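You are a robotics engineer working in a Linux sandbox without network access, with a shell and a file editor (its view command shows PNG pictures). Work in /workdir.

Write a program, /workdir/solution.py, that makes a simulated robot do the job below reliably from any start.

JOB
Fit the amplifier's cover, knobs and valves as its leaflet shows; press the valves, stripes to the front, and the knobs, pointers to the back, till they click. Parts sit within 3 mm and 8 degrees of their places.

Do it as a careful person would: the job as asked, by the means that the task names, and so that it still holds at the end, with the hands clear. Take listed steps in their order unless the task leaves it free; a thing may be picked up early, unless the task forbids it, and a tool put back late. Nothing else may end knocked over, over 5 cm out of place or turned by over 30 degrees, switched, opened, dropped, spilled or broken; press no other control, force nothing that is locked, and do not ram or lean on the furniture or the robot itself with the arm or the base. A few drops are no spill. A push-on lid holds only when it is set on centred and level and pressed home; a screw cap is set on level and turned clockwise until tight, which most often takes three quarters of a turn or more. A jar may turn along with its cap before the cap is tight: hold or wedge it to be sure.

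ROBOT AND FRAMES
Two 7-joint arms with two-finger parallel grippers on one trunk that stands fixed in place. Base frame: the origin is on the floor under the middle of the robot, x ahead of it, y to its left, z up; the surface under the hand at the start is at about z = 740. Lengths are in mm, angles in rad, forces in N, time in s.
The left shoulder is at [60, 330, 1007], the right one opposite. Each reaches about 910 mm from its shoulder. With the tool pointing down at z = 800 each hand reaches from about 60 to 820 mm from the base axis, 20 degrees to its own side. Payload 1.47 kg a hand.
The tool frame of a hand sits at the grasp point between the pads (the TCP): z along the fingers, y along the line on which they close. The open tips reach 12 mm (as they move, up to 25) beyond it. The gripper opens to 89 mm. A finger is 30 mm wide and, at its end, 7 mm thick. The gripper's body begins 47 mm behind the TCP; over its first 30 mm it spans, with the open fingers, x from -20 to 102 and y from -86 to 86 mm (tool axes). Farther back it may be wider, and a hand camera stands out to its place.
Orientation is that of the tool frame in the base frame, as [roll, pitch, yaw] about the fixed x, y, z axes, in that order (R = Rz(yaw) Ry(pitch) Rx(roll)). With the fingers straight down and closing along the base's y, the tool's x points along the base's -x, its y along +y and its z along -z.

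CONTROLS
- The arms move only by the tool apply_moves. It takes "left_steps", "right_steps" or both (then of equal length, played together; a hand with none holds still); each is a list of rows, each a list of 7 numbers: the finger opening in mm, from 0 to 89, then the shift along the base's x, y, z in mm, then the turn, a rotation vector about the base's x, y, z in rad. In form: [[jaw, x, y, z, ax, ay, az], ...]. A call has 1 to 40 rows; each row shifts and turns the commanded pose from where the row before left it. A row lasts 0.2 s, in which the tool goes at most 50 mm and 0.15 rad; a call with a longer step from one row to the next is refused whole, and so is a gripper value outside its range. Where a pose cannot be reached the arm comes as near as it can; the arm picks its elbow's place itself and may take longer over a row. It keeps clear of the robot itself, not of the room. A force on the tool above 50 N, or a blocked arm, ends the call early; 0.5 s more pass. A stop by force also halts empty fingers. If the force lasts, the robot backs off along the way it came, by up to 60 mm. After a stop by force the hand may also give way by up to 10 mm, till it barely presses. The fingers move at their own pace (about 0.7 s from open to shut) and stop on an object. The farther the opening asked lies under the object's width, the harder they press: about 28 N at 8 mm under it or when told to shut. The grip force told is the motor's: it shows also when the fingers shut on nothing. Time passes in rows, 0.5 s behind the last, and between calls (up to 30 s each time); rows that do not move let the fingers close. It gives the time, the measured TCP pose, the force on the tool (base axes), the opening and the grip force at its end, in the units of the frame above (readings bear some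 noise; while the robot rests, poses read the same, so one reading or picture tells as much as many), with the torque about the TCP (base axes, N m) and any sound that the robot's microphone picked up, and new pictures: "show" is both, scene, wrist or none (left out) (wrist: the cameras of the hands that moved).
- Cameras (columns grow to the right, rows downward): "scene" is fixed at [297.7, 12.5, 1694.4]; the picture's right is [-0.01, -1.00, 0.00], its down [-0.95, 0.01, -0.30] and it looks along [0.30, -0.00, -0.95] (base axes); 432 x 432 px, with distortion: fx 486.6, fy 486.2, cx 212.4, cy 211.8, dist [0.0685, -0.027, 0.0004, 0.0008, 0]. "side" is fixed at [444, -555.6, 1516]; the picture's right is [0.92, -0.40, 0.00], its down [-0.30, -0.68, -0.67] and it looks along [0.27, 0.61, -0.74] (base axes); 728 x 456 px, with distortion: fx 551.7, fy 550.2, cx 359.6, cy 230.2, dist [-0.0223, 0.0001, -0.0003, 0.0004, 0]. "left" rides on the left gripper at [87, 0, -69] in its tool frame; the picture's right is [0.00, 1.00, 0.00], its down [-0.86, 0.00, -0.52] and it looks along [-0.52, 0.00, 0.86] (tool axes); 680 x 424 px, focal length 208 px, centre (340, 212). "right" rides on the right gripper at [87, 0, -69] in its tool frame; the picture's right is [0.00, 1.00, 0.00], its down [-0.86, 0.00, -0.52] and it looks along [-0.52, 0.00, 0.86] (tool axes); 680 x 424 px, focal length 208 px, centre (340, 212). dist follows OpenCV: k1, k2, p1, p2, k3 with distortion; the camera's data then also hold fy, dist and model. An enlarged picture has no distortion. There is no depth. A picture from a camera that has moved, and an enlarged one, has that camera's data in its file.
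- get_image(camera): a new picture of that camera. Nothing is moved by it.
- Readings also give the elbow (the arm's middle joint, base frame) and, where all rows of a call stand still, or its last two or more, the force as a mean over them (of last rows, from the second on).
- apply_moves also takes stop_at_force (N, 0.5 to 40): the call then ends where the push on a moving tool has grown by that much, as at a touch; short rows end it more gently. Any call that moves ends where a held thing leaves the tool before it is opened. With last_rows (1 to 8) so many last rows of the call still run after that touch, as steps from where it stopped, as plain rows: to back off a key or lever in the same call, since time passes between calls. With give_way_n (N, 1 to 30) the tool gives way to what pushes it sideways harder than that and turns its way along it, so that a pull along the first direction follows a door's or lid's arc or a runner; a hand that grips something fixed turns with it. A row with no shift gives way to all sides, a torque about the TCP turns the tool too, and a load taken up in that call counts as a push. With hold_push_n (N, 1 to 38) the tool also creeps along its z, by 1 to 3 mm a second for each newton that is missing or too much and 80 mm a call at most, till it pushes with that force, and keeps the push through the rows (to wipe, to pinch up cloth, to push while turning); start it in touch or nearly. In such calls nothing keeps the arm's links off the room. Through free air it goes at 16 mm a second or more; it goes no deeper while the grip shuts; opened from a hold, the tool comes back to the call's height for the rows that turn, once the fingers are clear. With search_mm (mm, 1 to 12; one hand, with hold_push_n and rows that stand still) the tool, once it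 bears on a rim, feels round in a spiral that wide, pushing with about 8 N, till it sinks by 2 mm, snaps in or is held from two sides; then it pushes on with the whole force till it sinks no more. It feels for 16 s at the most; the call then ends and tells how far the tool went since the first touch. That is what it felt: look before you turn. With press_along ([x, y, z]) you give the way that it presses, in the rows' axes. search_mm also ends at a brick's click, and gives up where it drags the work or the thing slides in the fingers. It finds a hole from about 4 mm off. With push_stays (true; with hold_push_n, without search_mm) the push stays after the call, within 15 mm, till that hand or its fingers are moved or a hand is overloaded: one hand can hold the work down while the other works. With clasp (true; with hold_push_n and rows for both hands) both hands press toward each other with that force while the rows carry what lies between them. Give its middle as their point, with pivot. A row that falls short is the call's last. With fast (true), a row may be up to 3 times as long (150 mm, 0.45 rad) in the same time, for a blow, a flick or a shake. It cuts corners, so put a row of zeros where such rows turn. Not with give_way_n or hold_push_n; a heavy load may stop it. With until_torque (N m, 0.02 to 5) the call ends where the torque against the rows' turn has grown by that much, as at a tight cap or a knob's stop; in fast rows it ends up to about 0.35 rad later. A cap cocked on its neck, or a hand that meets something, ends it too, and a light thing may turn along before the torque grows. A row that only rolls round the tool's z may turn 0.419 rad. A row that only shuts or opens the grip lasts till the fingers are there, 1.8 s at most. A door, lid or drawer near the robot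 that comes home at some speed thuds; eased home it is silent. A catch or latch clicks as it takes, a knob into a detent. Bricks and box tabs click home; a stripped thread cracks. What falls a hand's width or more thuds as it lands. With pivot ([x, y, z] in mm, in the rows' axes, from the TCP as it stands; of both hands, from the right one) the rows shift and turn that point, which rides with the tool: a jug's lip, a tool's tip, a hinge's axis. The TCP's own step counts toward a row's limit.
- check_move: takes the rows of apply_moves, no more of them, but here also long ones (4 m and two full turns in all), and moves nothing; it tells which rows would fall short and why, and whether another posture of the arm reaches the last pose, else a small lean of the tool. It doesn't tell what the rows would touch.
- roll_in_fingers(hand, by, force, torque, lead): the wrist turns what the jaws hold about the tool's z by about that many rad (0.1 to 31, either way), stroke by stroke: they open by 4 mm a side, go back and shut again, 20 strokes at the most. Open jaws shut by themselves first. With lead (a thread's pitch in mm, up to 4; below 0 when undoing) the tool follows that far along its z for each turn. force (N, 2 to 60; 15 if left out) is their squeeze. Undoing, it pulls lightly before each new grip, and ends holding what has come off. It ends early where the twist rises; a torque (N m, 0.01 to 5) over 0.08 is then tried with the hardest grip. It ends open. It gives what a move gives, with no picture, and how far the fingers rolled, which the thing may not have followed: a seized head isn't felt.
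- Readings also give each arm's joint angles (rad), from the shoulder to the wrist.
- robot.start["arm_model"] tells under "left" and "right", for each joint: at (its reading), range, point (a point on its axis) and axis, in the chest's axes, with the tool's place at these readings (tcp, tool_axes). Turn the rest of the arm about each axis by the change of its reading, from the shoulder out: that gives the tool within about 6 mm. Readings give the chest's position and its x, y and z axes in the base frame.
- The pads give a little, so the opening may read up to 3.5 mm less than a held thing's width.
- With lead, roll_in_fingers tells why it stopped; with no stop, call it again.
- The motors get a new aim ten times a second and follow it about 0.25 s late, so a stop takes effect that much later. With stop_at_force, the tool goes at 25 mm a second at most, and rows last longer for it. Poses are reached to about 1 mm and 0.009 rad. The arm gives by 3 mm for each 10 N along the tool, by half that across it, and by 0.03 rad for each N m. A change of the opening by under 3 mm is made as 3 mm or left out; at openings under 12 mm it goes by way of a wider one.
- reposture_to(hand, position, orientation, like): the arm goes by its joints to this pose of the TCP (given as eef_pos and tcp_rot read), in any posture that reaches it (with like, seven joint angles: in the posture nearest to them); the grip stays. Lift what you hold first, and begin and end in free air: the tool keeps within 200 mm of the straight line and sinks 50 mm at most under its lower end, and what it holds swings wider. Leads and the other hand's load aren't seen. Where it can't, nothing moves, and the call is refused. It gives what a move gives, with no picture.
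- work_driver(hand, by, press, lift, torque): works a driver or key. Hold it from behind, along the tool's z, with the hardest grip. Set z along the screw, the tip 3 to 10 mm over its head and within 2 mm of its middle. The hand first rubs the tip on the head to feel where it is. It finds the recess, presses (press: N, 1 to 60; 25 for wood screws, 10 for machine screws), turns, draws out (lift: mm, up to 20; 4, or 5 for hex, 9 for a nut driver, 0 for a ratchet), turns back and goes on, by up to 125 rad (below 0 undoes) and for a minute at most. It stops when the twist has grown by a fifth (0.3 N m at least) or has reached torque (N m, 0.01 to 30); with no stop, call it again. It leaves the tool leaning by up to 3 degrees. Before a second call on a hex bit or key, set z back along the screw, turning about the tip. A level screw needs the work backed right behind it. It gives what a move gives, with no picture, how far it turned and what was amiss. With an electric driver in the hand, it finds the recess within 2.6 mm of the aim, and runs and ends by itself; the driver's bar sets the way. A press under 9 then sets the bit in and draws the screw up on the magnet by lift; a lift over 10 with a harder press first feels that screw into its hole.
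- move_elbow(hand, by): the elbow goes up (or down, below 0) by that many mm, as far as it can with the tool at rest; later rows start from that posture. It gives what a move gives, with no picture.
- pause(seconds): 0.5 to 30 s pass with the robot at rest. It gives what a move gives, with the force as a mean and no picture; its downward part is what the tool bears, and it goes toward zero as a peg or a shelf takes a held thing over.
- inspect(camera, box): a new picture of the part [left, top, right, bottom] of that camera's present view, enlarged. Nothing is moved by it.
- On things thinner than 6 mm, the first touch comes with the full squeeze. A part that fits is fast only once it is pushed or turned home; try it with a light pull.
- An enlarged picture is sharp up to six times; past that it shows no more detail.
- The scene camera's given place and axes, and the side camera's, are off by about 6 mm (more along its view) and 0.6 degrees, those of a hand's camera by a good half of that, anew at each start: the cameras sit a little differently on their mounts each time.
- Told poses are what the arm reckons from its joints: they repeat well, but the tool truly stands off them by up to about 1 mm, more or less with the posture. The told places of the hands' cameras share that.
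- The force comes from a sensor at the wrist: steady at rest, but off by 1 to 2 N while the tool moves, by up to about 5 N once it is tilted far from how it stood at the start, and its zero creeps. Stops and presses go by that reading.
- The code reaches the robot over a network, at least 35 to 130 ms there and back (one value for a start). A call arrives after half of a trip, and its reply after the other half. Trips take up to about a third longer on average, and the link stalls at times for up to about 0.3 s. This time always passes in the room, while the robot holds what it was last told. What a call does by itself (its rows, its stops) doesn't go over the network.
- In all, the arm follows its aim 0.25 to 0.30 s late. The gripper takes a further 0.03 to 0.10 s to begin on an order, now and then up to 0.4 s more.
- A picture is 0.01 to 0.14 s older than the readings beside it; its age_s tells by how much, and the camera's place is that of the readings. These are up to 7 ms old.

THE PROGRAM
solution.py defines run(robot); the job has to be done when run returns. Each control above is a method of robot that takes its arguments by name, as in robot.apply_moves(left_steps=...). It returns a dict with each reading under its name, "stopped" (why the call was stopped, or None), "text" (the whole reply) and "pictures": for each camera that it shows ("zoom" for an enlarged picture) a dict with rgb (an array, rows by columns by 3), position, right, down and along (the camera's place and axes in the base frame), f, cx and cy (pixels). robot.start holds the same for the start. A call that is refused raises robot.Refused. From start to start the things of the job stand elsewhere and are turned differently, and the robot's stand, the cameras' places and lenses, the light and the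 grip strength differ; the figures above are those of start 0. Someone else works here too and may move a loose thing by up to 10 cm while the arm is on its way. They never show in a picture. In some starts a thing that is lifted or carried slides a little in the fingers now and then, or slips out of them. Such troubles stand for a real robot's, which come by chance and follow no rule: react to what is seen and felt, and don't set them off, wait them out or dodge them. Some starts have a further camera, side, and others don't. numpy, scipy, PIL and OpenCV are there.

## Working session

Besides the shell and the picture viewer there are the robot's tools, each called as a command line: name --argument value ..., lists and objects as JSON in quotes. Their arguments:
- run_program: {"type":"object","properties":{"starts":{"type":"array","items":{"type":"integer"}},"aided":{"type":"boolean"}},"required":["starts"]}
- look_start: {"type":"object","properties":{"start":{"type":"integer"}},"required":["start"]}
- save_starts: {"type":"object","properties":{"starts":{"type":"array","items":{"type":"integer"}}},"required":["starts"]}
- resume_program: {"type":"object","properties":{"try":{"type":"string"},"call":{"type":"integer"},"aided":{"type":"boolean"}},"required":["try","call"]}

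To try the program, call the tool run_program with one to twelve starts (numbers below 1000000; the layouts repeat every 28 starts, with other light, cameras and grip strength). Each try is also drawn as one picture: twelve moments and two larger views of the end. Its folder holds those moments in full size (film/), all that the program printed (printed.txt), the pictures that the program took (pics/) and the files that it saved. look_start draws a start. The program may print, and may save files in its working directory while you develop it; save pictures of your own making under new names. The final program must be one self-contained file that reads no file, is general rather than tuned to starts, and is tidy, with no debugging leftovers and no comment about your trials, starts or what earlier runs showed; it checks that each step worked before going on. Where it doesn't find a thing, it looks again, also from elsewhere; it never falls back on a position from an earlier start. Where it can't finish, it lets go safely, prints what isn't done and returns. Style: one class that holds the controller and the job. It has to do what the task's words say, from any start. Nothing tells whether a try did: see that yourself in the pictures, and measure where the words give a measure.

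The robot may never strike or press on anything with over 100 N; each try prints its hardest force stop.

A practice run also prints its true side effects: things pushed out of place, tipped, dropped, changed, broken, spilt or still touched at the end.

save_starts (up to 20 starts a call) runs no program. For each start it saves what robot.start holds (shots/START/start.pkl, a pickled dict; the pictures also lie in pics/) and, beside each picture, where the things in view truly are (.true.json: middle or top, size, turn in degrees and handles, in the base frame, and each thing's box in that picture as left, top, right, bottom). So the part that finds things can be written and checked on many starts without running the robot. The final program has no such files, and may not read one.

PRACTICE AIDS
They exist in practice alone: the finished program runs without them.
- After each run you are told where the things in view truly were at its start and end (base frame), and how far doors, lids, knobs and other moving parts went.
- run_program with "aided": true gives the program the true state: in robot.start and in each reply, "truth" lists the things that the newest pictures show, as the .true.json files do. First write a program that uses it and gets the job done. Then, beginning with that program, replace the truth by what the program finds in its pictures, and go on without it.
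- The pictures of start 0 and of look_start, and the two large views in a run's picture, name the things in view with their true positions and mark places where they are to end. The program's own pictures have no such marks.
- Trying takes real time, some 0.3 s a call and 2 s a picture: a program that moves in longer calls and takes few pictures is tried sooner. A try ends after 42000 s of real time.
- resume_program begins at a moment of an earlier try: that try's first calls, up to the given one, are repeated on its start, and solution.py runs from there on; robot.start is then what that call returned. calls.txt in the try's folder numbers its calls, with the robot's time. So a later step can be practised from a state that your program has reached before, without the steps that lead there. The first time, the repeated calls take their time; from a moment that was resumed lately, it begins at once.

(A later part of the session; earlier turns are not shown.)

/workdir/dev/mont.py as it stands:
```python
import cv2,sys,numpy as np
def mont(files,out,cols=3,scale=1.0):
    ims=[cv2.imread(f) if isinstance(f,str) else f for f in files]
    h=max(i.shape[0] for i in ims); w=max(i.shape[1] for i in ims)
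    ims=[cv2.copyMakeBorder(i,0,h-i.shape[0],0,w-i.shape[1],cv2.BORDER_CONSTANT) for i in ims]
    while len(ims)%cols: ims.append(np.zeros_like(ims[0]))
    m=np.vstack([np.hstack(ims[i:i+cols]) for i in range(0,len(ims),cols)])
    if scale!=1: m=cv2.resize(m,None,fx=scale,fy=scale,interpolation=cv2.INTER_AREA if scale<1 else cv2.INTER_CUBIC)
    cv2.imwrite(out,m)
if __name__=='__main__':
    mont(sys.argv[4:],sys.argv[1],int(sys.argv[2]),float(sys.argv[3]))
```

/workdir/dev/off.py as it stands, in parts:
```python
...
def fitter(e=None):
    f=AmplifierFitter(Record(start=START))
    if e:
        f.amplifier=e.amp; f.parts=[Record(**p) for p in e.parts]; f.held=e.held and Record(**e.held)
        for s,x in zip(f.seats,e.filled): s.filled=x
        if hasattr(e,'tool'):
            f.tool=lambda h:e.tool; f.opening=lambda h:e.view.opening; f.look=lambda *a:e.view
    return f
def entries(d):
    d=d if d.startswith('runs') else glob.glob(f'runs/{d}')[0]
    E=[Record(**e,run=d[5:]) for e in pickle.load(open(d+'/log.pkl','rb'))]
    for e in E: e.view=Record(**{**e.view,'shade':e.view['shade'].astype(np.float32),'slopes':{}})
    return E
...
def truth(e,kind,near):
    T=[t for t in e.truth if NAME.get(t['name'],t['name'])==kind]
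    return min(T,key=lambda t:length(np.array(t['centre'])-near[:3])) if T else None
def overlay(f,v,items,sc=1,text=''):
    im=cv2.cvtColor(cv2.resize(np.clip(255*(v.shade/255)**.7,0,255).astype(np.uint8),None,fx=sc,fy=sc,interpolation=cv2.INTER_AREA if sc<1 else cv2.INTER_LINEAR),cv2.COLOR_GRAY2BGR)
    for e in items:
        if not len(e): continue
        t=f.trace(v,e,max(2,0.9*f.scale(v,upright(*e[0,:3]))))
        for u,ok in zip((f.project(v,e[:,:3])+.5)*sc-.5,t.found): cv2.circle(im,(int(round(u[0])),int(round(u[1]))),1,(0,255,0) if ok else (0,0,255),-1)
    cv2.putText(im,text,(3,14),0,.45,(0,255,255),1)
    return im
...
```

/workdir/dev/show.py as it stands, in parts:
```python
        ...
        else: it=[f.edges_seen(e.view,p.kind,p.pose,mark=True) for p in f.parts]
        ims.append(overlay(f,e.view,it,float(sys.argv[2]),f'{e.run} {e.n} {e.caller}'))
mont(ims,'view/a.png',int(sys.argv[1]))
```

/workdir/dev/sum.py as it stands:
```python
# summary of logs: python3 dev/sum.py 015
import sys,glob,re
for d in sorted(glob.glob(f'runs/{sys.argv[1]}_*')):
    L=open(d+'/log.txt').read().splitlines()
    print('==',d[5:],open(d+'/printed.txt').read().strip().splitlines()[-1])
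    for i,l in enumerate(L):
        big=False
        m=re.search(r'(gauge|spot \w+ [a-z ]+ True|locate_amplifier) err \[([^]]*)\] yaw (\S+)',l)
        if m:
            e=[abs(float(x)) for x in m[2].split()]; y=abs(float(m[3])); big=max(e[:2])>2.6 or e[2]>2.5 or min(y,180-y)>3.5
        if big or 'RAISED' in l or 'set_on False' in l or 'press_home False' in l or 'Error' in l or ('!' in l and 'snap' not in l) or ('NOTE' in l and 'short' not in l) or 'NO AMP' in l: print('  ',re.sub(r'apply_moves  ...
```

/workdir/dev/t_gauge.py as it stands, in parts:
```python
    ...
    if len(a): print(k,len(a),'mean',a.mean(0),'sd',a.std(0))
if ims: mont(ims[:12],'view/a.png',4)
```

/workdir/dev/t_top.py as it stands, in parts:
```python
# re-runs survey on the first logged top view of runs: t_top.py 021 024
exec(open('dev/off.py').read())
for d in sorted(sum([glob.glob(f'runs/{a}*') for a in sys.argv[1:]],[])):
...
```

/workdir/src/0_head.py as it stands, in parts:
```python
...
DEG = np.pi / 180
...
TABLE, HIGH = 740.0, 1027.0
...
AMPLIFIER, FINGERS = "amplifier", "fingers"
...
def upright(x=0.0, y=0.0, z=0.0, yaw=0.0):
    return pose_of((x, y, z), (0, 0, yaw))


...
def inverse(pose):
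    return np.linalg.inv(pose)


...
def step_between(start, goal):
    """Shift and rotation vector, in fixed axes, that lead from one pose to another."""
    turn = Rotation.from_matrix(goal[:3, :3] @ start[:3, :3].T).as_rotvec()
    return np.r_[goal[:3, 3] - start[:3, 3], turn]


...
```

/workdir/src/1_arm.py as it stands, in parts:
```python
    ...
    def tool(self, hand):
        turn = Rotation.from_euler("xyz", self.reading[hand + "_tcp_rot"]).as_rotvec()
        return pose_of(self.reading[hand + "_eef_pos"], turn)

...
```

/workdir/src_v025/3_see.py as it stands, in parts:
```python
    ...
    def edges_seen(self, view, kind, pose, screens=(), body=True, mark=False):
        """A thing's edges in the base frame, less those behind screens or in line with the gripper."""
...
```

run_program --starts '[110,111,112,113,114,115,116,117,118,119,120,121]' --aided true

```text
start 110: the program ran to its end; ended at 649 s after 476 calls; force stops 0; side effects: none; picture: runs/028_start110/film.png
truly, at the start (base frame, mm): valve amplifier middle [620.0, 48.0, 783.0], turned -158.0 degrees; transformer cover middle [793.0, 51.0, 763.0], turned 1.0 degrees; large valve middle [687.0, 196.0, 790.0], turned -67.0 degrees; large valve middle [544.0, 239.0, 790.0], turned -162.0 degrees; rectifier valve middle [615.0, 217.0, 782.0], turned -137.0 degrees; small valve middle [649.0, -95.0, 777.0], turned -47.0 degrees; small valve middle [589.0, -88.0, 777.0], turned -132.0 degrees; control knob middle [785.0, -48.0, 749.0], turned -127.0 degrees; control knob middle [595.0, -165.0, 749.0], turned -41.0 degrees; gauze panel middle [612.0, -300.0, 787.0], turned -90.0 degrees; short valve holder middle [619.0, -92.0, 748.0], turned -97.0 degrees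; gauze panel middle [654.0, -300.0, 787.0], turned -90.0 degrees; long valve holder middle [615.0, 217.0, 748.0], turned -107.0 degrees; gauze panel middle [696.0, -300.0, 787.0], turned -90.0 degrees; panel holder middle [675.0, -300.0, 748.0], turned -90.0 degrees; thumb nut middle [569.0, -420.0, 748.0], turned -90.0 degrees
truly, at the end (base frame, mm): valve amplifier middle [620.0, 48.0, 783.0], turned -158.0 degrees; transformer cover middle [634.0, 14.0, 807.0], turned 21.0 degrees; large valve middle [574.0, -3.0, 829.0], turned -158.0 degrees; large valve middle [689.0, 43.0, 829.0], turned -158.0 degrees; rectifier valve middle [605.0, 87.0, 821.0], turned -157.0 degrees; small valve middle [651.0, 79.0, 817.0], turned -158.0 degrees; small valve middle [576.0, 50.0, 817.0], turned -159.0 degrees; control knob middle [669.0, 116.0, 793.0], turned -159.0 degrees; control knob middle [538.0, 65.0, 793.0], turned -159.0 degrees; thumb nut middle [569.0, -490.0, 748.0], turned -90.0 degrees; thumb nut middle [569.0, -420.0, 748.0], turned -90.0 degrees; gauze panel middle [612.0, -300.0, 787.0], turned -90.0 degrees; cheese safe frame middle [678.0, -455.0, 797.0], turned -90.0 degrees; gauze panel middle [654.0, -300.0, 787.0], turned -90.0 degrees
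The amplifier is complete.
filled 8 calls 476 t 648.8

start 111: the program ran to its end; ended at 686 s after 477 calls; force stops 0; side effects: none; picture: runs/028_start111/film.png
truly, at the start (base frame, mm): valve amplifier middle [676.0, 110.0, 783.0], turned -94.0 degrees; transformer cover middle [741.0, -160.0, 763.0], turned 105.0 degrees; large valve middle [558.0, 174.0, 790.0], turned -55.0 degrees; large valve middle [408.0, 187.0, 790.0], turned -150.0 degrees; rectifier valve middle [483.0, 181.0, 782.0], turned -125.0 degrees; small valve middle [498.0, 77.0, 777.0], turned -9.0 degrees; small valve middle [447.0, 46.0, 777.0], turned -94.0 degrees; control knob middle [721.0, -47.0, 749.0], turned 67.0 degrees; control knob middle [385.0, -11.0, 749.0], turned -51.0 degrees; long valve holder middle [483.0, 181.0, 748.0], turned -95.0 degrees; short valve holder middle [472.0, 61.0, 748.0], turned -59.0 degrees; gauze panel middle [512.0, -250.0, 787.0], turned -90.0 degrees; gauze panel middle [554.0, -250.0, 787.0], turned -90.0 degrees; gauze panel middle [596.0, -250.0, 787.0], turned -90.0 degrees; panel holder middle [575.0, -250.0, 748.0], turned -90.0 degrees; gauze panel middle [638.0, -250.0, 787.0], turned -90.0 degrees
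truly, at the end (base frame, mm): valve amplifier middle [676.0, 110.0, 783.0], turned -94.0 degrees; transformer cover middle [712.0, 108.0, 807.0], turned 86.0 degrees; large valve middle [710.0, 170.0, 829.0], turned -94.0 degrees; large valve middle [701.0, 46.0, 829.0], turned -94.0 degrees; rectifier valve middle [634.0, 113.0, 821.0], turned -94.0 degrees; small valve middle [655.0, 71.0, 817.0], turned -94.0 degrees; small valve middle [661.0, 151.0, 817.0], turned -94.0 degrees; control knob middle [635.0, 183.0, 793.0], turned -94.0 degrees; control knob middle [625.0, 43.0, 793.0], turned -94.0 degrees; thumb nut middle [469.0, -440.0, 748.0], turned -90.0 degrees; thumb nut middle [469.0, -370.0, 748.0], turned -90.0 degrees; cheese safe frame middle [578.0, -405.0, 797.0], turned -90.0 degrees; gauze panel middle [512.0, -250.0, 787.0], turned -90.0 degrees; gauze panel middle [554.0, -250.0, 787.0], turned -90.0 degrees; gauze panel middle [596.0, -250.0, 787.0], turned -90.0 degrees; panel holder middle [575.0, -250.0, 748.0], turned -90.0 degrees
The amplifier is complete.
filled 8 calls 477 t 685.8

start 112: the program ran to its end; ended at 685 s after 483 calls; force stops 0; side effects: none; picture: runs/028_start112/film.png
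truly, at the start (base frame, mm): valve amplifier middle [527.0, 3.0, 783.0], turned -144.0 degrees; transformer cover middle [690.0, -32.0, 763.0], turned 81.0 degrees; large valve middle [686.0, 168.0, 790.0], turned -59.0 degrees; large valve middle [538.0, 192.0, 790.0], turned -154.0 degrees; rectifier valve middle [612.0, 180.0, 782.0], turned -129.0 degrees; small valve middle [637.0, -152.0, 777.0], turned -47.0 degrees; small valve middle [577.0, -145.0, 777.0], turned -132.0 degrees; control knob middle [687.0, -224.0, 749.0], turned -139.0 degrees; control knob middle [455.0, -168.0, 749.0], turned 4.0 degrees; short valve holder middle [607.0, -148.0, 748.0], turned -97.0 degrees; gauze panel middle [562.0, -350.0, 787.0], turned -90.0 degrees; gauze panel middle [604.0, -350.0, 787.0], turned -90.0 degrees; gauze panel middle [646.0, -350.0, 787.0], turned -90.0 degrees; long valve holder middle [612.0, 180.0, 748.0], turned -99.0 degrees; panel holder middle [625.0, -350.0, 748.0], turned -90.0 degrees; gauze panel middle [688.0, -350.0, 787.0], turned -90.0 degrees
truly, at the end (base frame, mm): valve amplifier middle [527.0, 3.0, 783.0], turned -144.0 degrees; transformer cover middle [548.0, -26.0, 807.0], turned 36.0 degrees; large valve middle [495.0, -58.0, 829.0], turned -144.0 degrees; large valve middle [595.0, 15.0, 829.0], turned -143.0 degrees; rectifier valve middle [503.0, 37.0, 821.0], turned -143.0 degrees; small valve middle [549.0, 41.0, 817.0], turned -145.0 degrees; small valve middle [484.0, -6.0, 817.0], turned -144.0 degrees; control knob middle [557.0, 81.0, 793.0], turned -145.0 degrees; control knob middle [444.0, -1.0, 793.0], turned -144.0 degrees; thumb nut middle [519.0, -470.0, 748.0], turned -90.0 degrees; thumb nut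 middle [519.0, -540.0, 748.0], turned -90.0 degrees; gauze panel middle [562.0, -350.0, 787.0], turned -90.0 degrees; gauze panel middle [604.0, -350.0, 787.0], turned -90.0 degrees; cheese safe frame middle [628.0, -505.0, 797.0], turned -90.0 degrees; gauze panel middle [646.0, -350.0, 787.0], turned -90.0 degrees; panel holder middle [625.0, -350.0, 748.0], turned -90.0 degrees
The amplifier is complete.
filled 8 calls 483 t 685.4

start 113: the program ran to its end; ended at 641 s after 449 calls; force stops 0; side effects: none; picture: runs/028_start113/film.png
truly, at the start (base frame, mm): valve amplifier middle [594.0, -90.0, 783.0], turned 144.0 degrees; transformer cover middle [773.0, -180.0, 763.0], turned 167.0 degrees; large valve middle [708.0, 82.0, 790.0], turned -54.0 degrees; large valve middle [559.0, 91.0, 790.0], turned -149.0 degrees; rectifier valve middle [634.0, 86.0, 782.0], turned -124.0 degrees; small valve middle [593.0, -255.0, 777.0], turned -53.0 degrees; small valve middle [534.0, -241.0, 777.0], turned -138.0 degrees; control knob middle [693.0, -245.0, 749.0], turned -115.0 degrees; control knob middle [465.0, -278.0, 749.0], turned -30.0 degrees; long valve holder middle [634.0, 86.0, 748.0], turned -94.0 degrees; short valve holder middle [563.0, -248.0, 748.0], turned -103.0 degrees; gauze panel middle [562.0, -450.0, 787.0], turned -90.0 degrees; gauze panel middle [604.0, -450.0, 787.0], turned -90.0 degrees; gauze panel middle [646.0, -450.0, 787.0], turned -90.0 degrees; panel holder middle [625.0, -450.0, 748.0], turned -90.0 degrees
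truly, at the end (base frame, mm): valve amplifier middle [594.0, -90.0, 783.0], turned 144.0 degrees; transformer cover middle [573.0, -119.0, 807.0], turned 144.0 degrees; large valve middle [526.0, -77.0, 829.0], turned 144.0 degrees; large valve middle [626.0, -151.0, 829.0], turned 143.0 degrees; rectifier valve middle [618.0, -56.0, 821.0], turned 147.0 degrees; small valve middle [636.0, -99.0, 817.0], turned 143.0 degrees; small valve middle [572.0, -52.0, 817.0], turned 144.0 degrees; control knob middle [677.0, -94.0, 793.0], turned 144.0 degrees; control knob middle [564.0, -12.0, 793.0], turned 143.0 degrees; gauze panel middle [562.0, -450.0, 787.0], turned -90.0 degrees; thumb nut middle [519.0, -570.0, 748.0], turned -90.0 degrees; gauze panel middle [604.0, -450.0, 787.0], turned -90.0 degrees; thumb nut middle [519.0, -640.0, 748.0], turned -90.0 degrees; gauze panel middle [646.0, -450.0, 787.0], turned -90.0 degrees; panel holder middle [625.0, -450.0, 748.0], turned -90.0 degrees; cheese safe frame middle [628.0, -605.0, 797.0], turned -90.0 degrees
The amplifier is complete.
filled 8 calls 449 t 640.9

start 114: the program ran to its end; ended at 1207 s after 868 calls; force stops 0; side effects: none; picture: runs/028_start114/film.png
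truly, at the start (base frame, mm): valve amplifier middle [521.0, 52.0, 783.0], turned -89.0 degrees; transformer cover middle [713.0, -53.0, 763.0], turned -67.0 degrees; large valve middle [542.0, 243.0, 790.0], turned -41.0 degrees; large valve middle [393.0, 221.0, 790.0], turned -136.0 degrees; rectifier valve middle [468.0, 232.0, 782.0], turned -111.0 degrees; small valve middle [478.0, -85.0, 777.0], turned -44.0 degrees; small valve middle [418.0, -80.0, 777.0], turned -129.0 degrees; control knob middle [560.0, -138.0, 749.0], turned -106.0 degrees; control knob middle [607.0, -150.0, 749.0], turned 11.0 degrees; short valve holder middle [448.0, -83.0, 748.0], turned -94.0 degrees; long valve holder middle [468.0, 232.0, 748.0], turned -81.0 degrees; gauze panel middle [512.0, -300.0, 787.0], turned -90.0 degrees; gauze panel middle [554.0, -300.0, 787.0], turned -90.0 degrees; gauze panel middle [596.0, -300.0, 787.0], turned -90.0 degrees; panel holder middle [575.0, -300.0, 748.0], turned -90.0 degrees; gauze panel middle [638.0, -300.0, 787.0], turned -90.0 degrees
truly, at the end (base frame, mm): valve amplifier middle [521.0, 52.0, 783.0], turned -89.0 degrees; transformer cover middle [727.0, -24.0, 765.0], turned 8.0 degrees; large valve middle [542.0, 243.0, 790.0], turned -41.0 degrees; large valve middle [393.0, 221.0, 790.0], turned -136.0 degrees; rectifier valve middle [468.0, 232.0, 782.0], turned -111.0 degrees; small valve middle [478.0, -85.0, 777.0], turned -44.0 degrees; small valve middle [418.0, -80.0, 777.0], turned -129.0 degrees; control knob middle [560.0, -138.0, 749.0], turned -106.0 degrees; control knob middle [607.0, -150.0, 749.0], turned 11.0 degrees; thumb nut middle [469.0, -490.0, 748.0], turned -90.0 degrees; thumb nut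 middle [469.0, -420.0, 748.0], turned -90.0 degrees; cheese safe frame middle [578.0, -455.0, 797.0], turned -90.0 degrees; gauze panel middle [512.0, -300.0, 787.0], turned -90.0 degrees; gauze panel middle [554.0, -300.0, 787.0], turned -90.0 degrees; gauze panel middle [596.0, -300.0, 787.0], turned -90.0 degrees; long valve holder middle [468.0, 232.0, 748.0], turned -81.0 degrees
Interrupted: the right hand was stopped on its way: stopped in row 5 (right hand): the held thing left the tool; the commanded pose is now the measured one.
Interrupted: a cover has moved.
Interrupted: a cover has moved.
Interrupted: a cover has moved.
Interrupted: the cover didn't go into its seat.
Interrupted: the cover didn't go into its seat.
Interrupted: the right hand was stopped on its way: stopped in row 5 (right hand): the held thing left the tool; the commanded pose is now the measured one.
Interrupted: a part has slipped out of the fingers.
Not done: a cover isn't fitted; a knob isn't fitted; a knob isn't fitted; a large valve isn't fitted; a large valve isn't fitted; a small valve isn't fitted; a small valve isn't fitted; a rectifier valve isn't fitted.
filled 0 calls 868 t 1206.5

start 115: the program ran to its end; ended at 697 s after 486 calls; force stops 0; side effects: none; picture: runs/028_start115/film.png
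truly, at the start (base frame, mm): valve amplifier middle [686.0, 49.0, 783.0], turned -5.0 degrees; transformer cover middle [740.0, -139.0, 763.0], turned -95.0 degrees; large valve middle [805.0, 229.0, 790.0], turned -29.0 degrees; large valve middle [665.0, 175.0, 790.0], turned -124.0 degrees; rectifier valve middle [735.0, 202.0, 782.0], turned -99.0 degrees; small valve middle [626.0, -98.0, 777.0], turned -48.0 degrees; small valve middle [566.0, -91.0, 777.0], turned -133.0 degrees; control knob middle [670.0, -166.0, 749.0], turned -131.0 degrees; control knob middle [592.0, -197.0, 749.0], turned -46.0 degrees; gauze panel middle [612.0, -300.0, 787.0], turned -90.0 degrees; short valve holder middle [596.0, -95.0, 748.0], turned -98.0 degrees; gauze panel middle [654.0, -300.0, 787.0], turned -90.0 degrees
truly, at the end (base frame, mm): valve amplifier middle [686.0, 49.0, 783.0], turned -5.0 degrees; transformer cover middle [690.0, 84.0, 807.0], turned 175.0 degrees; large valve middle [751.0, 73.0, 829.0], turned -6.0 degrees; large valve middle [627.0, 85.0, 829.0], turned -6.0 degrees; rectifier valve middle [682.0, 7.0, 821.0], turned -5.0 degrees; small valve middle [645.0, 35.0, 817.0], turned -5.0 degrees; small valve middle [725.0, 28.0, 817.0], turned -5.0 degrees; control knob middle [752.0, -4.0, 793.0], turned -5.0 degrees; control knob middle [612.0, 10.0, 793.0], turned -6.0 degrees; thumb nut middle [569.0, -490.0, 748.0], turned -90.0 degrees; thumb nut middle [569.0, -420.0, 748.0], turned -90.0 degrees; gauze panel middle [612.0, -300.0, 787.0], turned -90.0 degrees; cheese safe frame middle [678.0, -455.0, 797.0], turned -90.0 degrees; gauze panel middle [654.0, -300.0, 787.0], turned -90.0 degrees
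The amplifier is complete.
filled 8 calls 486 t 697.4

start 116: the program ran to its end; ended at 1200 s after 874 calls; force stops 0; side effects: none; picture: runs/028_start116/film.png
truly, at the start (base frame, mm): valve amplifier middle [633.0, -1.0, 783.0], turned -106.0 degrees; transformer cover middle [416.0, 21.0, 763.0], turned 139.0 degrees; large valve middle [621.0, 174.0, 790.0], turned -55.0 degrees; large valve middle [472.0, 187.0, 790.0], turned -150.0 degrees; rectifier valve middle [547.0, 180.0, 782.0], turned -125.0 degrees; small valve middle [666.0, -158.0, 777.0], turned -38.0 degrees; small valve middle [606.0, -160.0, 777.0], turned -123.0 degrees; control knob middle [641.0, -242.0, 749.0], turned -151.0 degrees; control knob middle [469.0, -111.0, 749.0], turned 0.0 degrees; long valve holder middle [547.0, 180.0, 748.0], turned -95.0 degrees; gauze panel middle [562.0, -350.0, 787.0], turned -90.0 degrees; gauze panel middle [604.0, -350.0, 787.0], turned -90.0 degrees
truly, at the end (base frame, mm): valve amplifier middle [633.0, -1.0, 783.0], turned -106.0 degrees; transformer cover middle [483.0, 69.0, 765.0], turned 144.0 degrees; large valve middle [621.0, 174.0, 790.0], turned -55.0 degrees; large valve middle [472.0, 187.0, 790.0], turned -150.0 degrees; rectifier valve middle [547.0, 180.0, 782.0], turned -125.0 degrees; small valve middle [666.0, -158.0, 777.0], turned -38.0 degrees; small valve middle [606.0, -160.0, 777.0], turned -123.0 degrees; control knob middle [641.0, -242.0, 749.0], turned -151.0 degrees; control knob middle [469.0, -111.0, 749.0], turned 0.0 degrees; thumb nut middle [519.0, -470.0, 748.0], turned -90.0 degrees; thumb nut middle [519.0, -540.0, 748.0], turned -90.0 degrees; gauze panel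 middle [562.0, -350.0, 787.0], turned -90.0 degrees; gauze panel middle [604.0, -350.0, 787.0], turned -90.0 degrees; cheese safe frame middle [628.0, -505.0, 797.0], turned -90.0 degrees; gauze panel middle [646.0, -350.0, 787.0], turned -90.0 degrees; panel holder middle [625.0, -350.0, 748.0], turned -90.0 degrees
Interrupted: the left hand was stopped on its way: stopped in row 9 (left hand): the held thing left the tool; the commanded pose is now the measured one.
Interrupted: a part has slipped out of the fingers.
Interrupted: the left hand was stopped on its way: stopped in row 7 (left hand): the held thing left the tool; the commanded pose is now the measured one.
Interrupted: the cover didn't go into its seat.
Interrupted: the cover didn't go into its seat.
Interrupted: the cover didn't go into its seat.
Interrupted: the cover didn't go into its seat.
Interrupted: the cover didn't go into its seat.
Not done: a cover isn't fitted; a knob isn't fitted; a knob isn't fitted; a large valve isn't fitted; a large valve isn't fitted; a small valve isn't fitted; a small valve isn't fitted; a rectifier valve isn't fitted.
filled 0 calls 874 t 1200.3

start 117: the program ran to its end; ended at 535 s after 188 calls; force stops 0; side effects: none; picture: runs/028_start117/film.png
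truly, at the start (base frame, mm): valve amplifier middle [503.0, 93.0, 783.0], turned 179.0 degrees; transformer cover middle [659.0, 9.0, 763.0], turned 64.0 degrees; large valve middle [685.0, 211.0, 790.0], turned -59.0 degrees; large valve middle [537.0, 236.0, 790.0], turned -154.0 degrees; rectifier valve middle [611.0, 223.0, 782.0], turned -129.0 degrees; small valve middle [493.0, -95.0, 777.0], turned -39.0 degrees; small valve middle [433.0, -96.0, 777.0], turned -124.0 degrees; control knob middle [627.0, -186.0, 749.0], turned -154.0 degrees; control knob middle [595.0, -119.0, 749.0], turned -29.0 degrees; gauze panel middle [512.0, -300.0, 787.0], turned -90.0 degrees; short valve holder middle [463.0, -95.0, 748.0], turned -89.0 degrees; gauze panel middle [554.0, -300.0, 787.0], turned -90.0 degrees; gauze panel middle [596.0, -300.0, 787.0], turned -90.0 degrees; gauze panel middle [638.0, -300.0, 787.0], turned -90.0 degrees; panel holder middle [575.0, -300.0, 748.0], turned -90.0 degrees; long valve holder middle [611.0, 223.0, 748.0], turned -99.0 degrees
truly, at the end (base frame, mm): valve amplifier middle [503.0, 93.0, 783.0], turned 179.0 degrees; transformer cover middle [659.0, 9.0, 763.0], turned 64.0 degrees; large valve middle [685.0, 211.0, 790.0], turned -59.0 degrees; large valve middle [537.0, 236.0, 790.0], turned -154.0 degrees; rectifier valve middle [611.0, 223.0, 782.0], turned -129.0 degrees; small valve middle [493.0, -95.0, 777.0], turned -39.0 degrees; small valve middle [433.0, -96.0, 777.0], turned -124.0 degrees; control knob middle [627.0, -186.0, 749.0], turned -154.0 degrees; control knob middle [595.0, -119.0, 749.0], turned -29.0 degrees; thumb nut middle [469.0, -490.0, 748.0], turned -90.0 degrees; thumb nut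 middle [469.0, -420.0, 748.0], turned -90.0 degrees; cheese safe frame middle [578.0, -455.0, 797.0], turned -90.0 degrees; gauze panel middle [512.0, -300.0, 787.0], turned -90.0 degrees; gauze panel middle [554.0, -300.0, 787.0], turned -90.0 degrees; gauze panel middle [596.0, -300.0, 787.0], turned -90.0 degrees; panel holder middle [575.0, -300.0, 748.0], turned -90.0 degrees
Interrupted: a cover has moved.
Interrupted: a cover has moved.
Interrupted: a cover has moved.
Interrupted: a cover has moved.
Interrupted: a cover has moved.
Interrupted: a cover has moved.
Interrupted: a cover has moved.
Interrupted: a cover has moved.
Not done: a cover isn't fitted; a knob isn't fitted; a knob isn't fitted; a large valve isn't fitted; a large valve isn't fitted; a small valve isn't fitted; a small valve isn't fitted; a rectifier valve isn't fitted.
filled 0 calls 188 t 535.1

start 118: the program ran to its end; ended at 667 s after 462 calls; force stops 0; side effects: none; picture: runs/028_start118/film.png
truly, at the start (base frame, mm): valve amplifier middle [443.0, -49.0, 783.0], turned -28.0 degrees; transformer cover middle [648.0, -204.0, 763.0], turned -143.0 degrees; large valve middle [624.0, 95.0, 790.0], turned 121.0 degrees; large valve middle [488.0, 111.0, 790.0], turned 56.0 degrees; rectifier valve middle [556.0, 103.0, 782.0], turned -124.0 degrees; small valve middle [570.0, -200.0, 777.0], turned -40.0 degrees; small valve middle [510.0, -200.0, 777.0], turned -125.0 degrees; control knob middle [675.0, -277.0, 749.0], turned -148.0 degrees; control knob middle [575.0, -284.0, 749.0], turned -53.0 degrees; gauze panel middle [512.0, -400.0, 787.0], turned -90.0 degrees; gauze panel middle [554.0, -400.0, 787.0], turned -90.0 degrees; short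 valve holder middle [540.0, -200.0, 748.0], turned -90.0 degrees; gauze panel middle [596.0, -400.0, 787.0], turned -90.0 degrees; gauze panel middle [638.0, -400.0, 787.0], turned -90.0 degrees; panel holder middle [575.0, -400.0, 748.0], turned -90.0 degrees; long valve holder middle [556.0, 103.0, 748.0], turned -94.0 degrees
truly, at the end (base frame, mm): valve amplifier middle [443.0, -49.0, 783.0], turned -28.0 degrees; transformer cover middle [460.0, -17.0, 807.0], turned 152.0 degrees; large valve middle [403.0, 6.0, 829.0], turned -28.0 degrees; large valve middle [512.0, -52.0, 829.0], turned -28.0 degrees; rectifier valve middle [424.0, -86.0, 821.0], turned -28.0 degrees; small valve middle [400.0, -46.0, 817.0], turned -29.0 degrees; small valve middle [470.0, -84.0, 817.0], turned -29.0 degrees; control knob middle [483.0, -123.0, 793.0], turned -28.0 degrees; control knob middle [360.0, -57.0, 793.0], turned -29.0 degrees; thumb nut middle [469.0, -520.0, 748.0], turned -90.0 degrees; gauze panel middle [512.0, -400.0, 787.0], turned -90.0 degrees; thumb nut middle [469.0, -590.0, 748.0], turned -90.0 degrees; gauze panel middle [554.0, -400.0, 787.0], turned -90.0 degrees; cheese safe frame middle [578.0, -555.0, 797.0], turned -90.0 degrees; gauze panel middle [596.0, -400.0, 787.0], turned -90.0 degrees; panel holder middle [575.0, -400.0, 748.0], turned -90.0 degrees
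The amplifier is complete.
filled 8 calls 462 t 667.4

start 119: the program ran to its end; ended at 651 s after 469 calls; force stops 0; side effects: none; picture: runs/028_start119/film.png
truly, at the start (base frame, mm): valve amplifier middle [502.0, -15.0, 783.0], turned -157.0 degrees; transformer cover middle [708.0, -47.0, 763.0], turned -114.0 degrees; large valve middle [637.0, 196.0, 790.0], turned -47.0 degrees; large valve middle [488.0, 188.0, 790.0], turned -142.0 degrees; rectifier valve middle [563.0, 192.0, 782.0], turned -117.0 degrees; small valve middle [620.0, -150.0, 777.0], turned -40.0 degrees; small valve middle [560.0, -150.0, 777.0], turned -125.0 degrees; control knob middle [618.0, -233.0, 749.0], turned 38.0 degrees; control knob middle [440.0, -171.0, 749.0], turned -24.0 degrees; gauze panel middle [562.0, -350.0, 787.0], turned -90.0 degrees; short valve holder middle [590.0, -150.0, 748.0], turned -90.0 degrees; gauze panel middle [604.0, -350.0, 787.0], turned -90.0 degrees; long valve holder middle [563.0, 192.0, 748.0], turned -87.0 degrees; gauze panel middle [646.0, -350.0, 787.0], turned -90.0 degrees; panel holder middle [625.0, -350.0, 748.0], turned -90.0 degrees; gauze panel middle [688.0, -350.0, 787.0], turned -90.0 degrees
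truly, at the end (base frame, mm): valve amplifier middle [502.0, -15.0, 783.0], turned -157.0 degrees; transformer cover middle [517.0, -47.0, 807.0], turned -157.0 degrees; large valve middle [457.0, -66.0, 829.0], turned -157.0 degrees; large valve middle [571.0, -18.0, 829.0], turned -157.0 degrees; rectifier valve middle [486.0, 24.0, 821.0], turned -157.0 degrees; small valve middle [532.0, 17.0, 817.0], turned -158.0 degrees; small valve middle [459.0, -14.0, 817.0], turned -158.0 degrees; control knob middle [420.0, 1.0, 793.0], turned -158.0 degrees; control knob middle [549.0, 55.0, 793.0], turned -158.0 degrees; thumb nut middle [519.0, -470.0, 748.0], turned -90.0 degrees; thumb nut middle [519.0, -540.0, 748.0], turned -90.0 degrees; gauze panel middle [562.0, -350.0, 787.0], turned -90.0 degrees; gauze panel middle [604.0, -350.0, 787.0], turned -90.0 degrees; cheese safe frame middle [628.0, -505.0, 797.0], turned -90.0 degrees; gauze panel middle [646.0, -350.0, 787.0], turned -90.0 degrees; panel holder middle [625.0, -350.0, 748.0], turned -90.0 degrees
The amplifier is complete.
filled 8 calls 469 t 651.4

start 120: the program ran to its end; ended at 731 s after 506 calls; force stops 0; side effects: none; picture: runs/028_start120/film.png
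truly, at the start (base frame, mm): valve amplifier middle [696.0, 71.0, 783.0], turned -87.0 degrees; transformer cover middle [523.0, 80.0, 763.0], turned 149.0 degrees; large valve middle [704.0, 233.0, 790.0], turned -47.0 degrees; large valve middle [554.0, 226.0, 790.0], turned -142.0 degrees; rectifier valve middle [629.0, 229.0, 782.0], turned -117.0 degrees; small valve middle [783.0, -72.0, 777.0], turned -37.0 degrees; small valve middle [723.0, -76.0, 777.0], turned -122.0 degrees; control knob middle [665.0, -133.0, 749.0], turned -154.0 degrees; control knob middle [474.0, -93.0, 749.0], turned -31.0 degrees; gauze panel middle [612.0, -300.0, 787.0], turned -90.0 degrees; gauze panel middle [654.0, -300.0, 787.0], turned -90.0 degrees; gauze panel middle [696.0, -300.0, 787.0], turned -90.0 degrees; long valve holder middle [629.0, 229.0, 748.0], turned -87.0 degrees; panel holder middle [675.0, -300.0, 748.0], turned -90.0 degrees; short valve holder middle [753.0, -74.0, 748.0], turned -87.0 degrees; gauze panel middle [738.0, -300.0, 787.0], turned -90.0 degrees
truly, at the end (base frame, mm): valve amplifier middle [696.0, 71.0, 783.0], turned -87.0 degrees; transformer cover middle [733.0, 72.0, 807.0], turned 93.0 degrees; large valve middle [723.0, 134.0, 829.0], turned -87.0 degrees; large valve middle [730.0, 10.0, 829.0], turned -87.0 degrees; rectifier valve middle [655.0, 69.0, 821.0], turned -87.0 degrees; small valve middle [677.0, 110.0, 817.0], turned -86.0 degrees; small valve middle [681.0, 30.0, 817.0], turned -86.0 degrees; control knob middle [654.0, -1.0, 793.0], turned -88.0 degrees; control knob middle [647.0, 138.0, 793.0], turned -87.0 degrees; thumb nut middle [569.0, -490.0, 748.0], turned -90.0 degrees; thumb nut middle [569.0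, -420.0, 748.0], turned -90.0 degrees; gauze panel middle [612.0, -300.0, 787.0], turned -90.0 degrees; cheese safe frame middle [678.0, -455.0, 797.0], turned -90.0 degrees; gauze panel middle [654.0, -300.0, 787.0], turned -90.0 degrees
Interrupted: a knob isn't where it was seen.
The amplifier is complete.
filled 8 calls 506 t 730.5

start 121: the program ran to its end; ended at 655 s after 472 calls; force stops 0; side effects: none; picture: runs/028_start121/film.png
truly, at the start (base frame, mm): valve amplifier middle [690.0, -86.0, 783.0], turned -92.0 degrees; transformer cover middle [722.0, 181.0, 763.0], turned 38.0 degrees; large valve middle [628.0, 112.0, 790.0], turned -84.0 degrees; large valve middle [504.0, 197.0, 790.0], turned -179.0 degrees; rectifier valve middle [566.0, 154.0, 782.0], turned -154.0 degrees; small valve middle [534.0, -90.0, 777.0], turned -77.0 degrees; small valve middle [486.0, -54.0, 777.0], turned -162.0 degrees; control knob middle [568.0, -175.0, 749.0], turned -133.0 degrees; control knob middle [443.0, -185.0, 749.0], turned -66.0 degrees; long valve holder middle [566.0, 154.0, 748.0], turned -124.0 degrees; gauze panel middle [512.0, -300.0, 787.0], turned -90.0 degrees; gauze panel middle [554.0, -300.0, 787.0], turned -90.0 degrees; short valve holder middle [510.0, -72.0, 748.0], turned -127.0 degrees; gauze panel middle [596.0, -300.0, 787.0], turned -90.0 degrees; panel holder middle [575.0, -300.0, 748.0], turned -90.0 degrees; thumb nut middle [469.0, -420.0, 748.0], turned -90.0 degrees
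truly, at the end (base frame, mm): valve amplifier middle [690.0, -86.0, 783.0], turned -92.0 degrees; transformer cover middle [726.0, -87.0, 807.0], turned 88.0 degrees; large valve middle [722.0, -25.0, 829.0], turned -93.0 degrees; large valve middle [717.0, -149.0, 829.0], turned -93.0 degrees; rectifier valve middle [648.0, -84.0, 821.0], turned -93.0 degrees; small valve middle [670.0, -125.0, 817.0], turned -92.0 degrees; small valve middle [674.0, -45.0, 817.0], turned -92.0 degrees; control knob middle [641.0, -154.0, 793.0], turned -92.0 degrees; control knob middle [647.0, -14.0, 793.0], turned -93.0 degrees; thumb nut middle [469.0, -490.0, 748.0], turned -90.0 degrees; thumb nut middle [469.0, -420.0, 748.0], turned -90.0 degrees; cheese safe frame middle [578.0, -455.0, 797.0], turned -90.0 degrees; gauze panel middle [512.0, -300.0, 787.0], turned -90.0 degrees; gauze panel middle [554.0, -300.0, 787.0], turned -90.0 degrees; gauze panel middle [596.0, -300.0, 787.0], turned -90.0 degrees; panel holder middle [575.0, -300.0, 748.0], turned -90.0 degrees
The amplifier is complete.
filled 8 calls 472 t 654.5
```

```bash
cd /workdir; grep "spot\|calib" runs/028_start117/log.txt | head -5 | cut -c1-130; for s in 114 116; do echo; grep "spot\|take \|left the\|RAISED\|thud" runs/028_start$s/log.txt | sed 's/apply_moves//; s/; the commanded pose is now the measured one//; s/RuntimeError//' | head -30 | cut -c1-105; done;  python3 dev/sum.py 028 130 | awk '/^==/{p=($2!~/11[467]/)} p'
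```

```text
[27] calibrate left [ 88.2   0.4 -69.4] scene [-13.4  -9.2  -7.1] q0.95 
[30] spot left cover True err [0.1 4.1 0. ] yaw -0.3 tilt 0/0 q0.83 
[35] spot left cover True err [ 2.2 -2.4  0. ] yaw 179.6 tilt 0/0 q0.59 
[52] spot left cover True err [4.5 0.  0. ] yaw -0.3 tilt 0/0 q0.79 
[56] spot left cover True err [-1.6 -1.8  0. ] yaw 179.8 tilt 0/0 q0.56 

[29] spot right cover True err [ 1.5 -0.8  0. ] yaw 179.7 tilt 0/0 q0.79 
[33] spot right cover True err [ 0.3 -0.3  0. ] yaw -0.4 tilt 0/0 q0.89 
[38] take right cover w56.0 f28.5 lean14 side180 wind180 t81  
[40]   !  stopped in row 5 (right hand): the held thing left the tool thud
[57] spot right cover True err [ 2.   2.5 -2. ] yaw -0.1 tilt 0/90 q0.62 
[61] spot right cover True err [-1.8  0.8 -2. ] yaw 179.9 tilt 0/90 q0.63 
[61] take RAISED ('a cover has moved') q0.00
[77] spot right cover True err [ 2.2  2.5 -2. ] yaw -0.1 tilt 0/90 q0.62 
[81] spot right cover True err [-2.2  1.1 -2. ] yaw 179.9 tilt 0/90 q0.63 
[81] take RAISED ('a cover has moved') q0.00
[97] spot right cover True err [ 2.1  2.4 -2. ] yaw 179.9 tilt 0/90 q0.63 
[101] spot right cover True err [-2.1  1.1 -2. ] yaw 179.7 tilt 0/90 q0.57 
[101] take RAISED ('a cover has moved') q0.00
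[118] spot right cover True err [ 1.8  2.1 -2. ] yaw -0.1 tilt 0/90 q0.63 
[122] spot right cover True err [-1.7  1.  -2. ] yaw 179.5 tilt 0/90 q0.75 
[125] take right cover w46.7 f27.5 lean21 side-90 wind163 t340  
[473] spot right cover True err [ 2.  1. -2.] yaw 0.3 tilt 0/90 q0.67 
[477] spot right cover True err [-1.6  1.3 -2. ] yaw 180.0 tilt 0/90 q0.65 
[481] take right cover w46.7 f27.5 lean21 side-90 wind163 t748  
[851] spot right cover True err [ 1.8  1.5 -2. ] yaw 0.4 tilt 0/90 q0.67 
[855] spot right cover True err [-1.9  1.5 -2. ] yaw -179.7 tilt 0/90 q0.62 
[861] take right cover w46.7 f28.0 lean14 side-90 wind164 t1193  
[862]   !  stopped in row 5 (right hand): the held thing left the tool None
[864] gauge RAISED ('a part has slipped out of the fingers') q0.00
[864] set_down RAISED ('a part has slipped out of the fingers') q0.00

[29] spot left cover True err [ 1.1 -0.8  0. ] yaw -0.3 tilt 0/0 q1.00 
[34] spot left cover True err [-0.1 -1.7  0. ] yaw 179.6 tilt 0/0 q0.90 
[38] take left cover w55.9 f27.6 lean7 side180 wind273 t80  
[39]   !  stopped in row 9 (left hand): the held thing left the tool None
[41] gauge RAISED ('a part has slipped out of the fingers') q0.00
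[41] set_down RAISED ('a part has slipped out of the fingers') q0.00
[58] spot left cover True err [-0.1 -1.8  0. ] yaw -0.0 tilt 0/0 q1.00 
[62] spot left cover True err [-0.9 -2.2  0. ] yaw 180.0 tilt 0/0 q0.86 
[70] take left cover w55.9 f27.8 lean7 side180 wind267 t151  
[71]   !  stopped in row 7 (left hand): the held thing left the tool None
[87] spot left cover True err [ 1.5 -0.6 -2. ] yaw 0.3 tilt 0/90 q0.73 
[91] spot left cover True err [-0.5 -2.3 -2. ] yaw -179.8 tilt 0/90 q0.63 
[96] take left cover w55.9 f27.3 lean7 side180 wind270 t217  
[241] spot left cover True err [ 1.3 -0.8 -2. ] yaw -0.0 tilt 0/90 q0.73 
[245] spot left cover True err [-0.7 -3.6 -2. ] yaw 179.8 tilt 0/90 q0.54 
[253] take left cover w55.9 f27.4 lean7 side180 wind269 t422  
[405] spot left cover True err [-0.5 -3.1 -2. ] yaw 0.2 tilt 0/90 q0.75 
[409] spot left cover True err [-0.5 -3.2 -2. ] yaw 180.0 tilt 0/90 q0.52 
[412] take left cover w55.9 f27.3 lean7 side180 wind270 t630  
[568] spot left cover True err [ 1.8 -0.5 -2. ] yaw -0.3 tilt 0/90 q0.75 
[572] spot left cover True err [ 0.6 -1.  -2. ] yaw 179.7 tilt 0/90 q0.48 
[575] take left cover w55.9 f27.5 lean7 side180 wind269 t841  
[724] spot left cover True err [ 1.3  0.1 -2. ] yaw -0.3 tilt 0/90 q0.75 
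[728] spot left cover True err [-0.6 -1.1 -2. ] yaw 179.5 tilt 0/90 q0.60 
[731] take left cover w55.9 f28.4 lean7 side180 wind268 t1043  
== 028_start110 filled 8 calls 476 t 648.8
== 028_start111 filled 8 calls 477 t 685.8
   [414] grip NOTE regrip small valve  
== 028_start112 filled 8 calls 483 t 685.4
== 028_start113 filled 8 calls 449 t 640.9
   [410] gauge err [-0.8  0.1 -0.6] yaw -3.8 tilt 1/0 change [ 0.1  0.  -0.  -0.3 -1.3  3.8] w25.7 q0.87 
   [413] gauge err [-0.3 -0.3 -0.1] yaw -3.6 tilt 0/1 change [ 0.1  0.1 -0.1  0.   0.1 -0.1] w25.7 q0.89 
== 028_start115 filled 8 calls 486 t 697.4
   [433] spot left rectifier valve True err [-0.7 -2.7  0. ] yaw 0.5 tilt 0/0 q0.88 
== 028_start118 filled 8 calls 462 t 667.4
== 028_start119 filled 8 calls 469 t 651.4
   [97] locate_amplifier err [0.4 2.8 0. ] yaw -0.1 tilt 0/0 [502.44, -12.22] q0.76 
   [109] set_on False  
   [114] locate_amplifier err [0.1 2.7 0. ] yaw -0.2 tilt 0/0 [502.08, -12.34] q0.76 
== 028_start120 filled 8 calls 506 t 730.5
   [158] spot RAISED ("a knob isn't where it was seen") q0.02
   [158] take RAISED ("a knob isn't where it was seen") q0.02
== 028_start121 filled 8 calls 472 t 654.5
   [118] set_on False  
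   [129] set_on False  
```

```bash
cd /workdir && grep -h "calibrate" runs/028_start117/log.txt runs/028_start119/log.txt runs/028_start116/log.txt; grep "locate_amp" runs/028_start117/log.txt; python3 - <<'E'
exec(open('dev/off.py').read())
ims=[]
E=entries('028_start117')
for n in (27,30,35,52):
    e=min(E,key=lambda e:abs(e.n-n)); f=fitter(e)
    k=AMPLIFIER if n==27 else 'cover'; t=truth(e,k,e.point); p=upright(*t['centre'][:2],TABLE,t['yaw']*DEG)
    ims.append(overlay(f,e.view,[f.edges_seen(e.view,k,p)],.8,f'{e.n} truth'))
    print(n,(e.view.pose-p)[:3,3])
for e in E[1:5:3]:
    f=fitter(e); e.view.pose=e.tool@inverse(E[6].tool)@E[6].view.pose
    ims.append(overlay(f,e.view,[f.edges_seen(e.view,FINGERS,e.tool)],.8,f'{e.n} {e.caller}'))
mont(ims,'view/a.png',3)
for e in E[1],E[5],E[6]: print(step_between(fitter().mounts['left'],inverse(e.tool)@e.view.pose)/(1,1,1,DEG,DEG,DEG))
E
```

```text
[27] calibrate left [ 88.2   0.4 -69.4] scene [-13.4  -9.2  -7.1] q0.95 
[26] calibrate right [ 86.2  -1.  -71.5] scene [-6.8 -1.3  4.2] q0.98 
[222] calibrate left [ 85.1   1.5 -70.3] scene [-6.8 -1.3  4.2] q0.93 
[26] calibrate left [ 84.8   3.1 -74.6] scene [ 0.9  1.3 -8.9] q0.96 
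[27] locate_amplifier err [-2.9 -0.3  0. ] yaw -0.5 tilt 0/0 [500.15, 92.75] q0.95 
27 [-29.95 -73.23 259.18]
30 [-30.64  -1.72 189.81]
35 [ 39.96  83.47 148.37]
52 [-16.89  22.06 191.  ]
[ 6.64 -0.14 -5.06  0.   -0.07  0.4 ]
[ 6.64 -0.14 -5.06  0.   -0.07  0.4 ]
[ 6.64 -0.14 -5.06  0.   -0.07  0.4 ]
```

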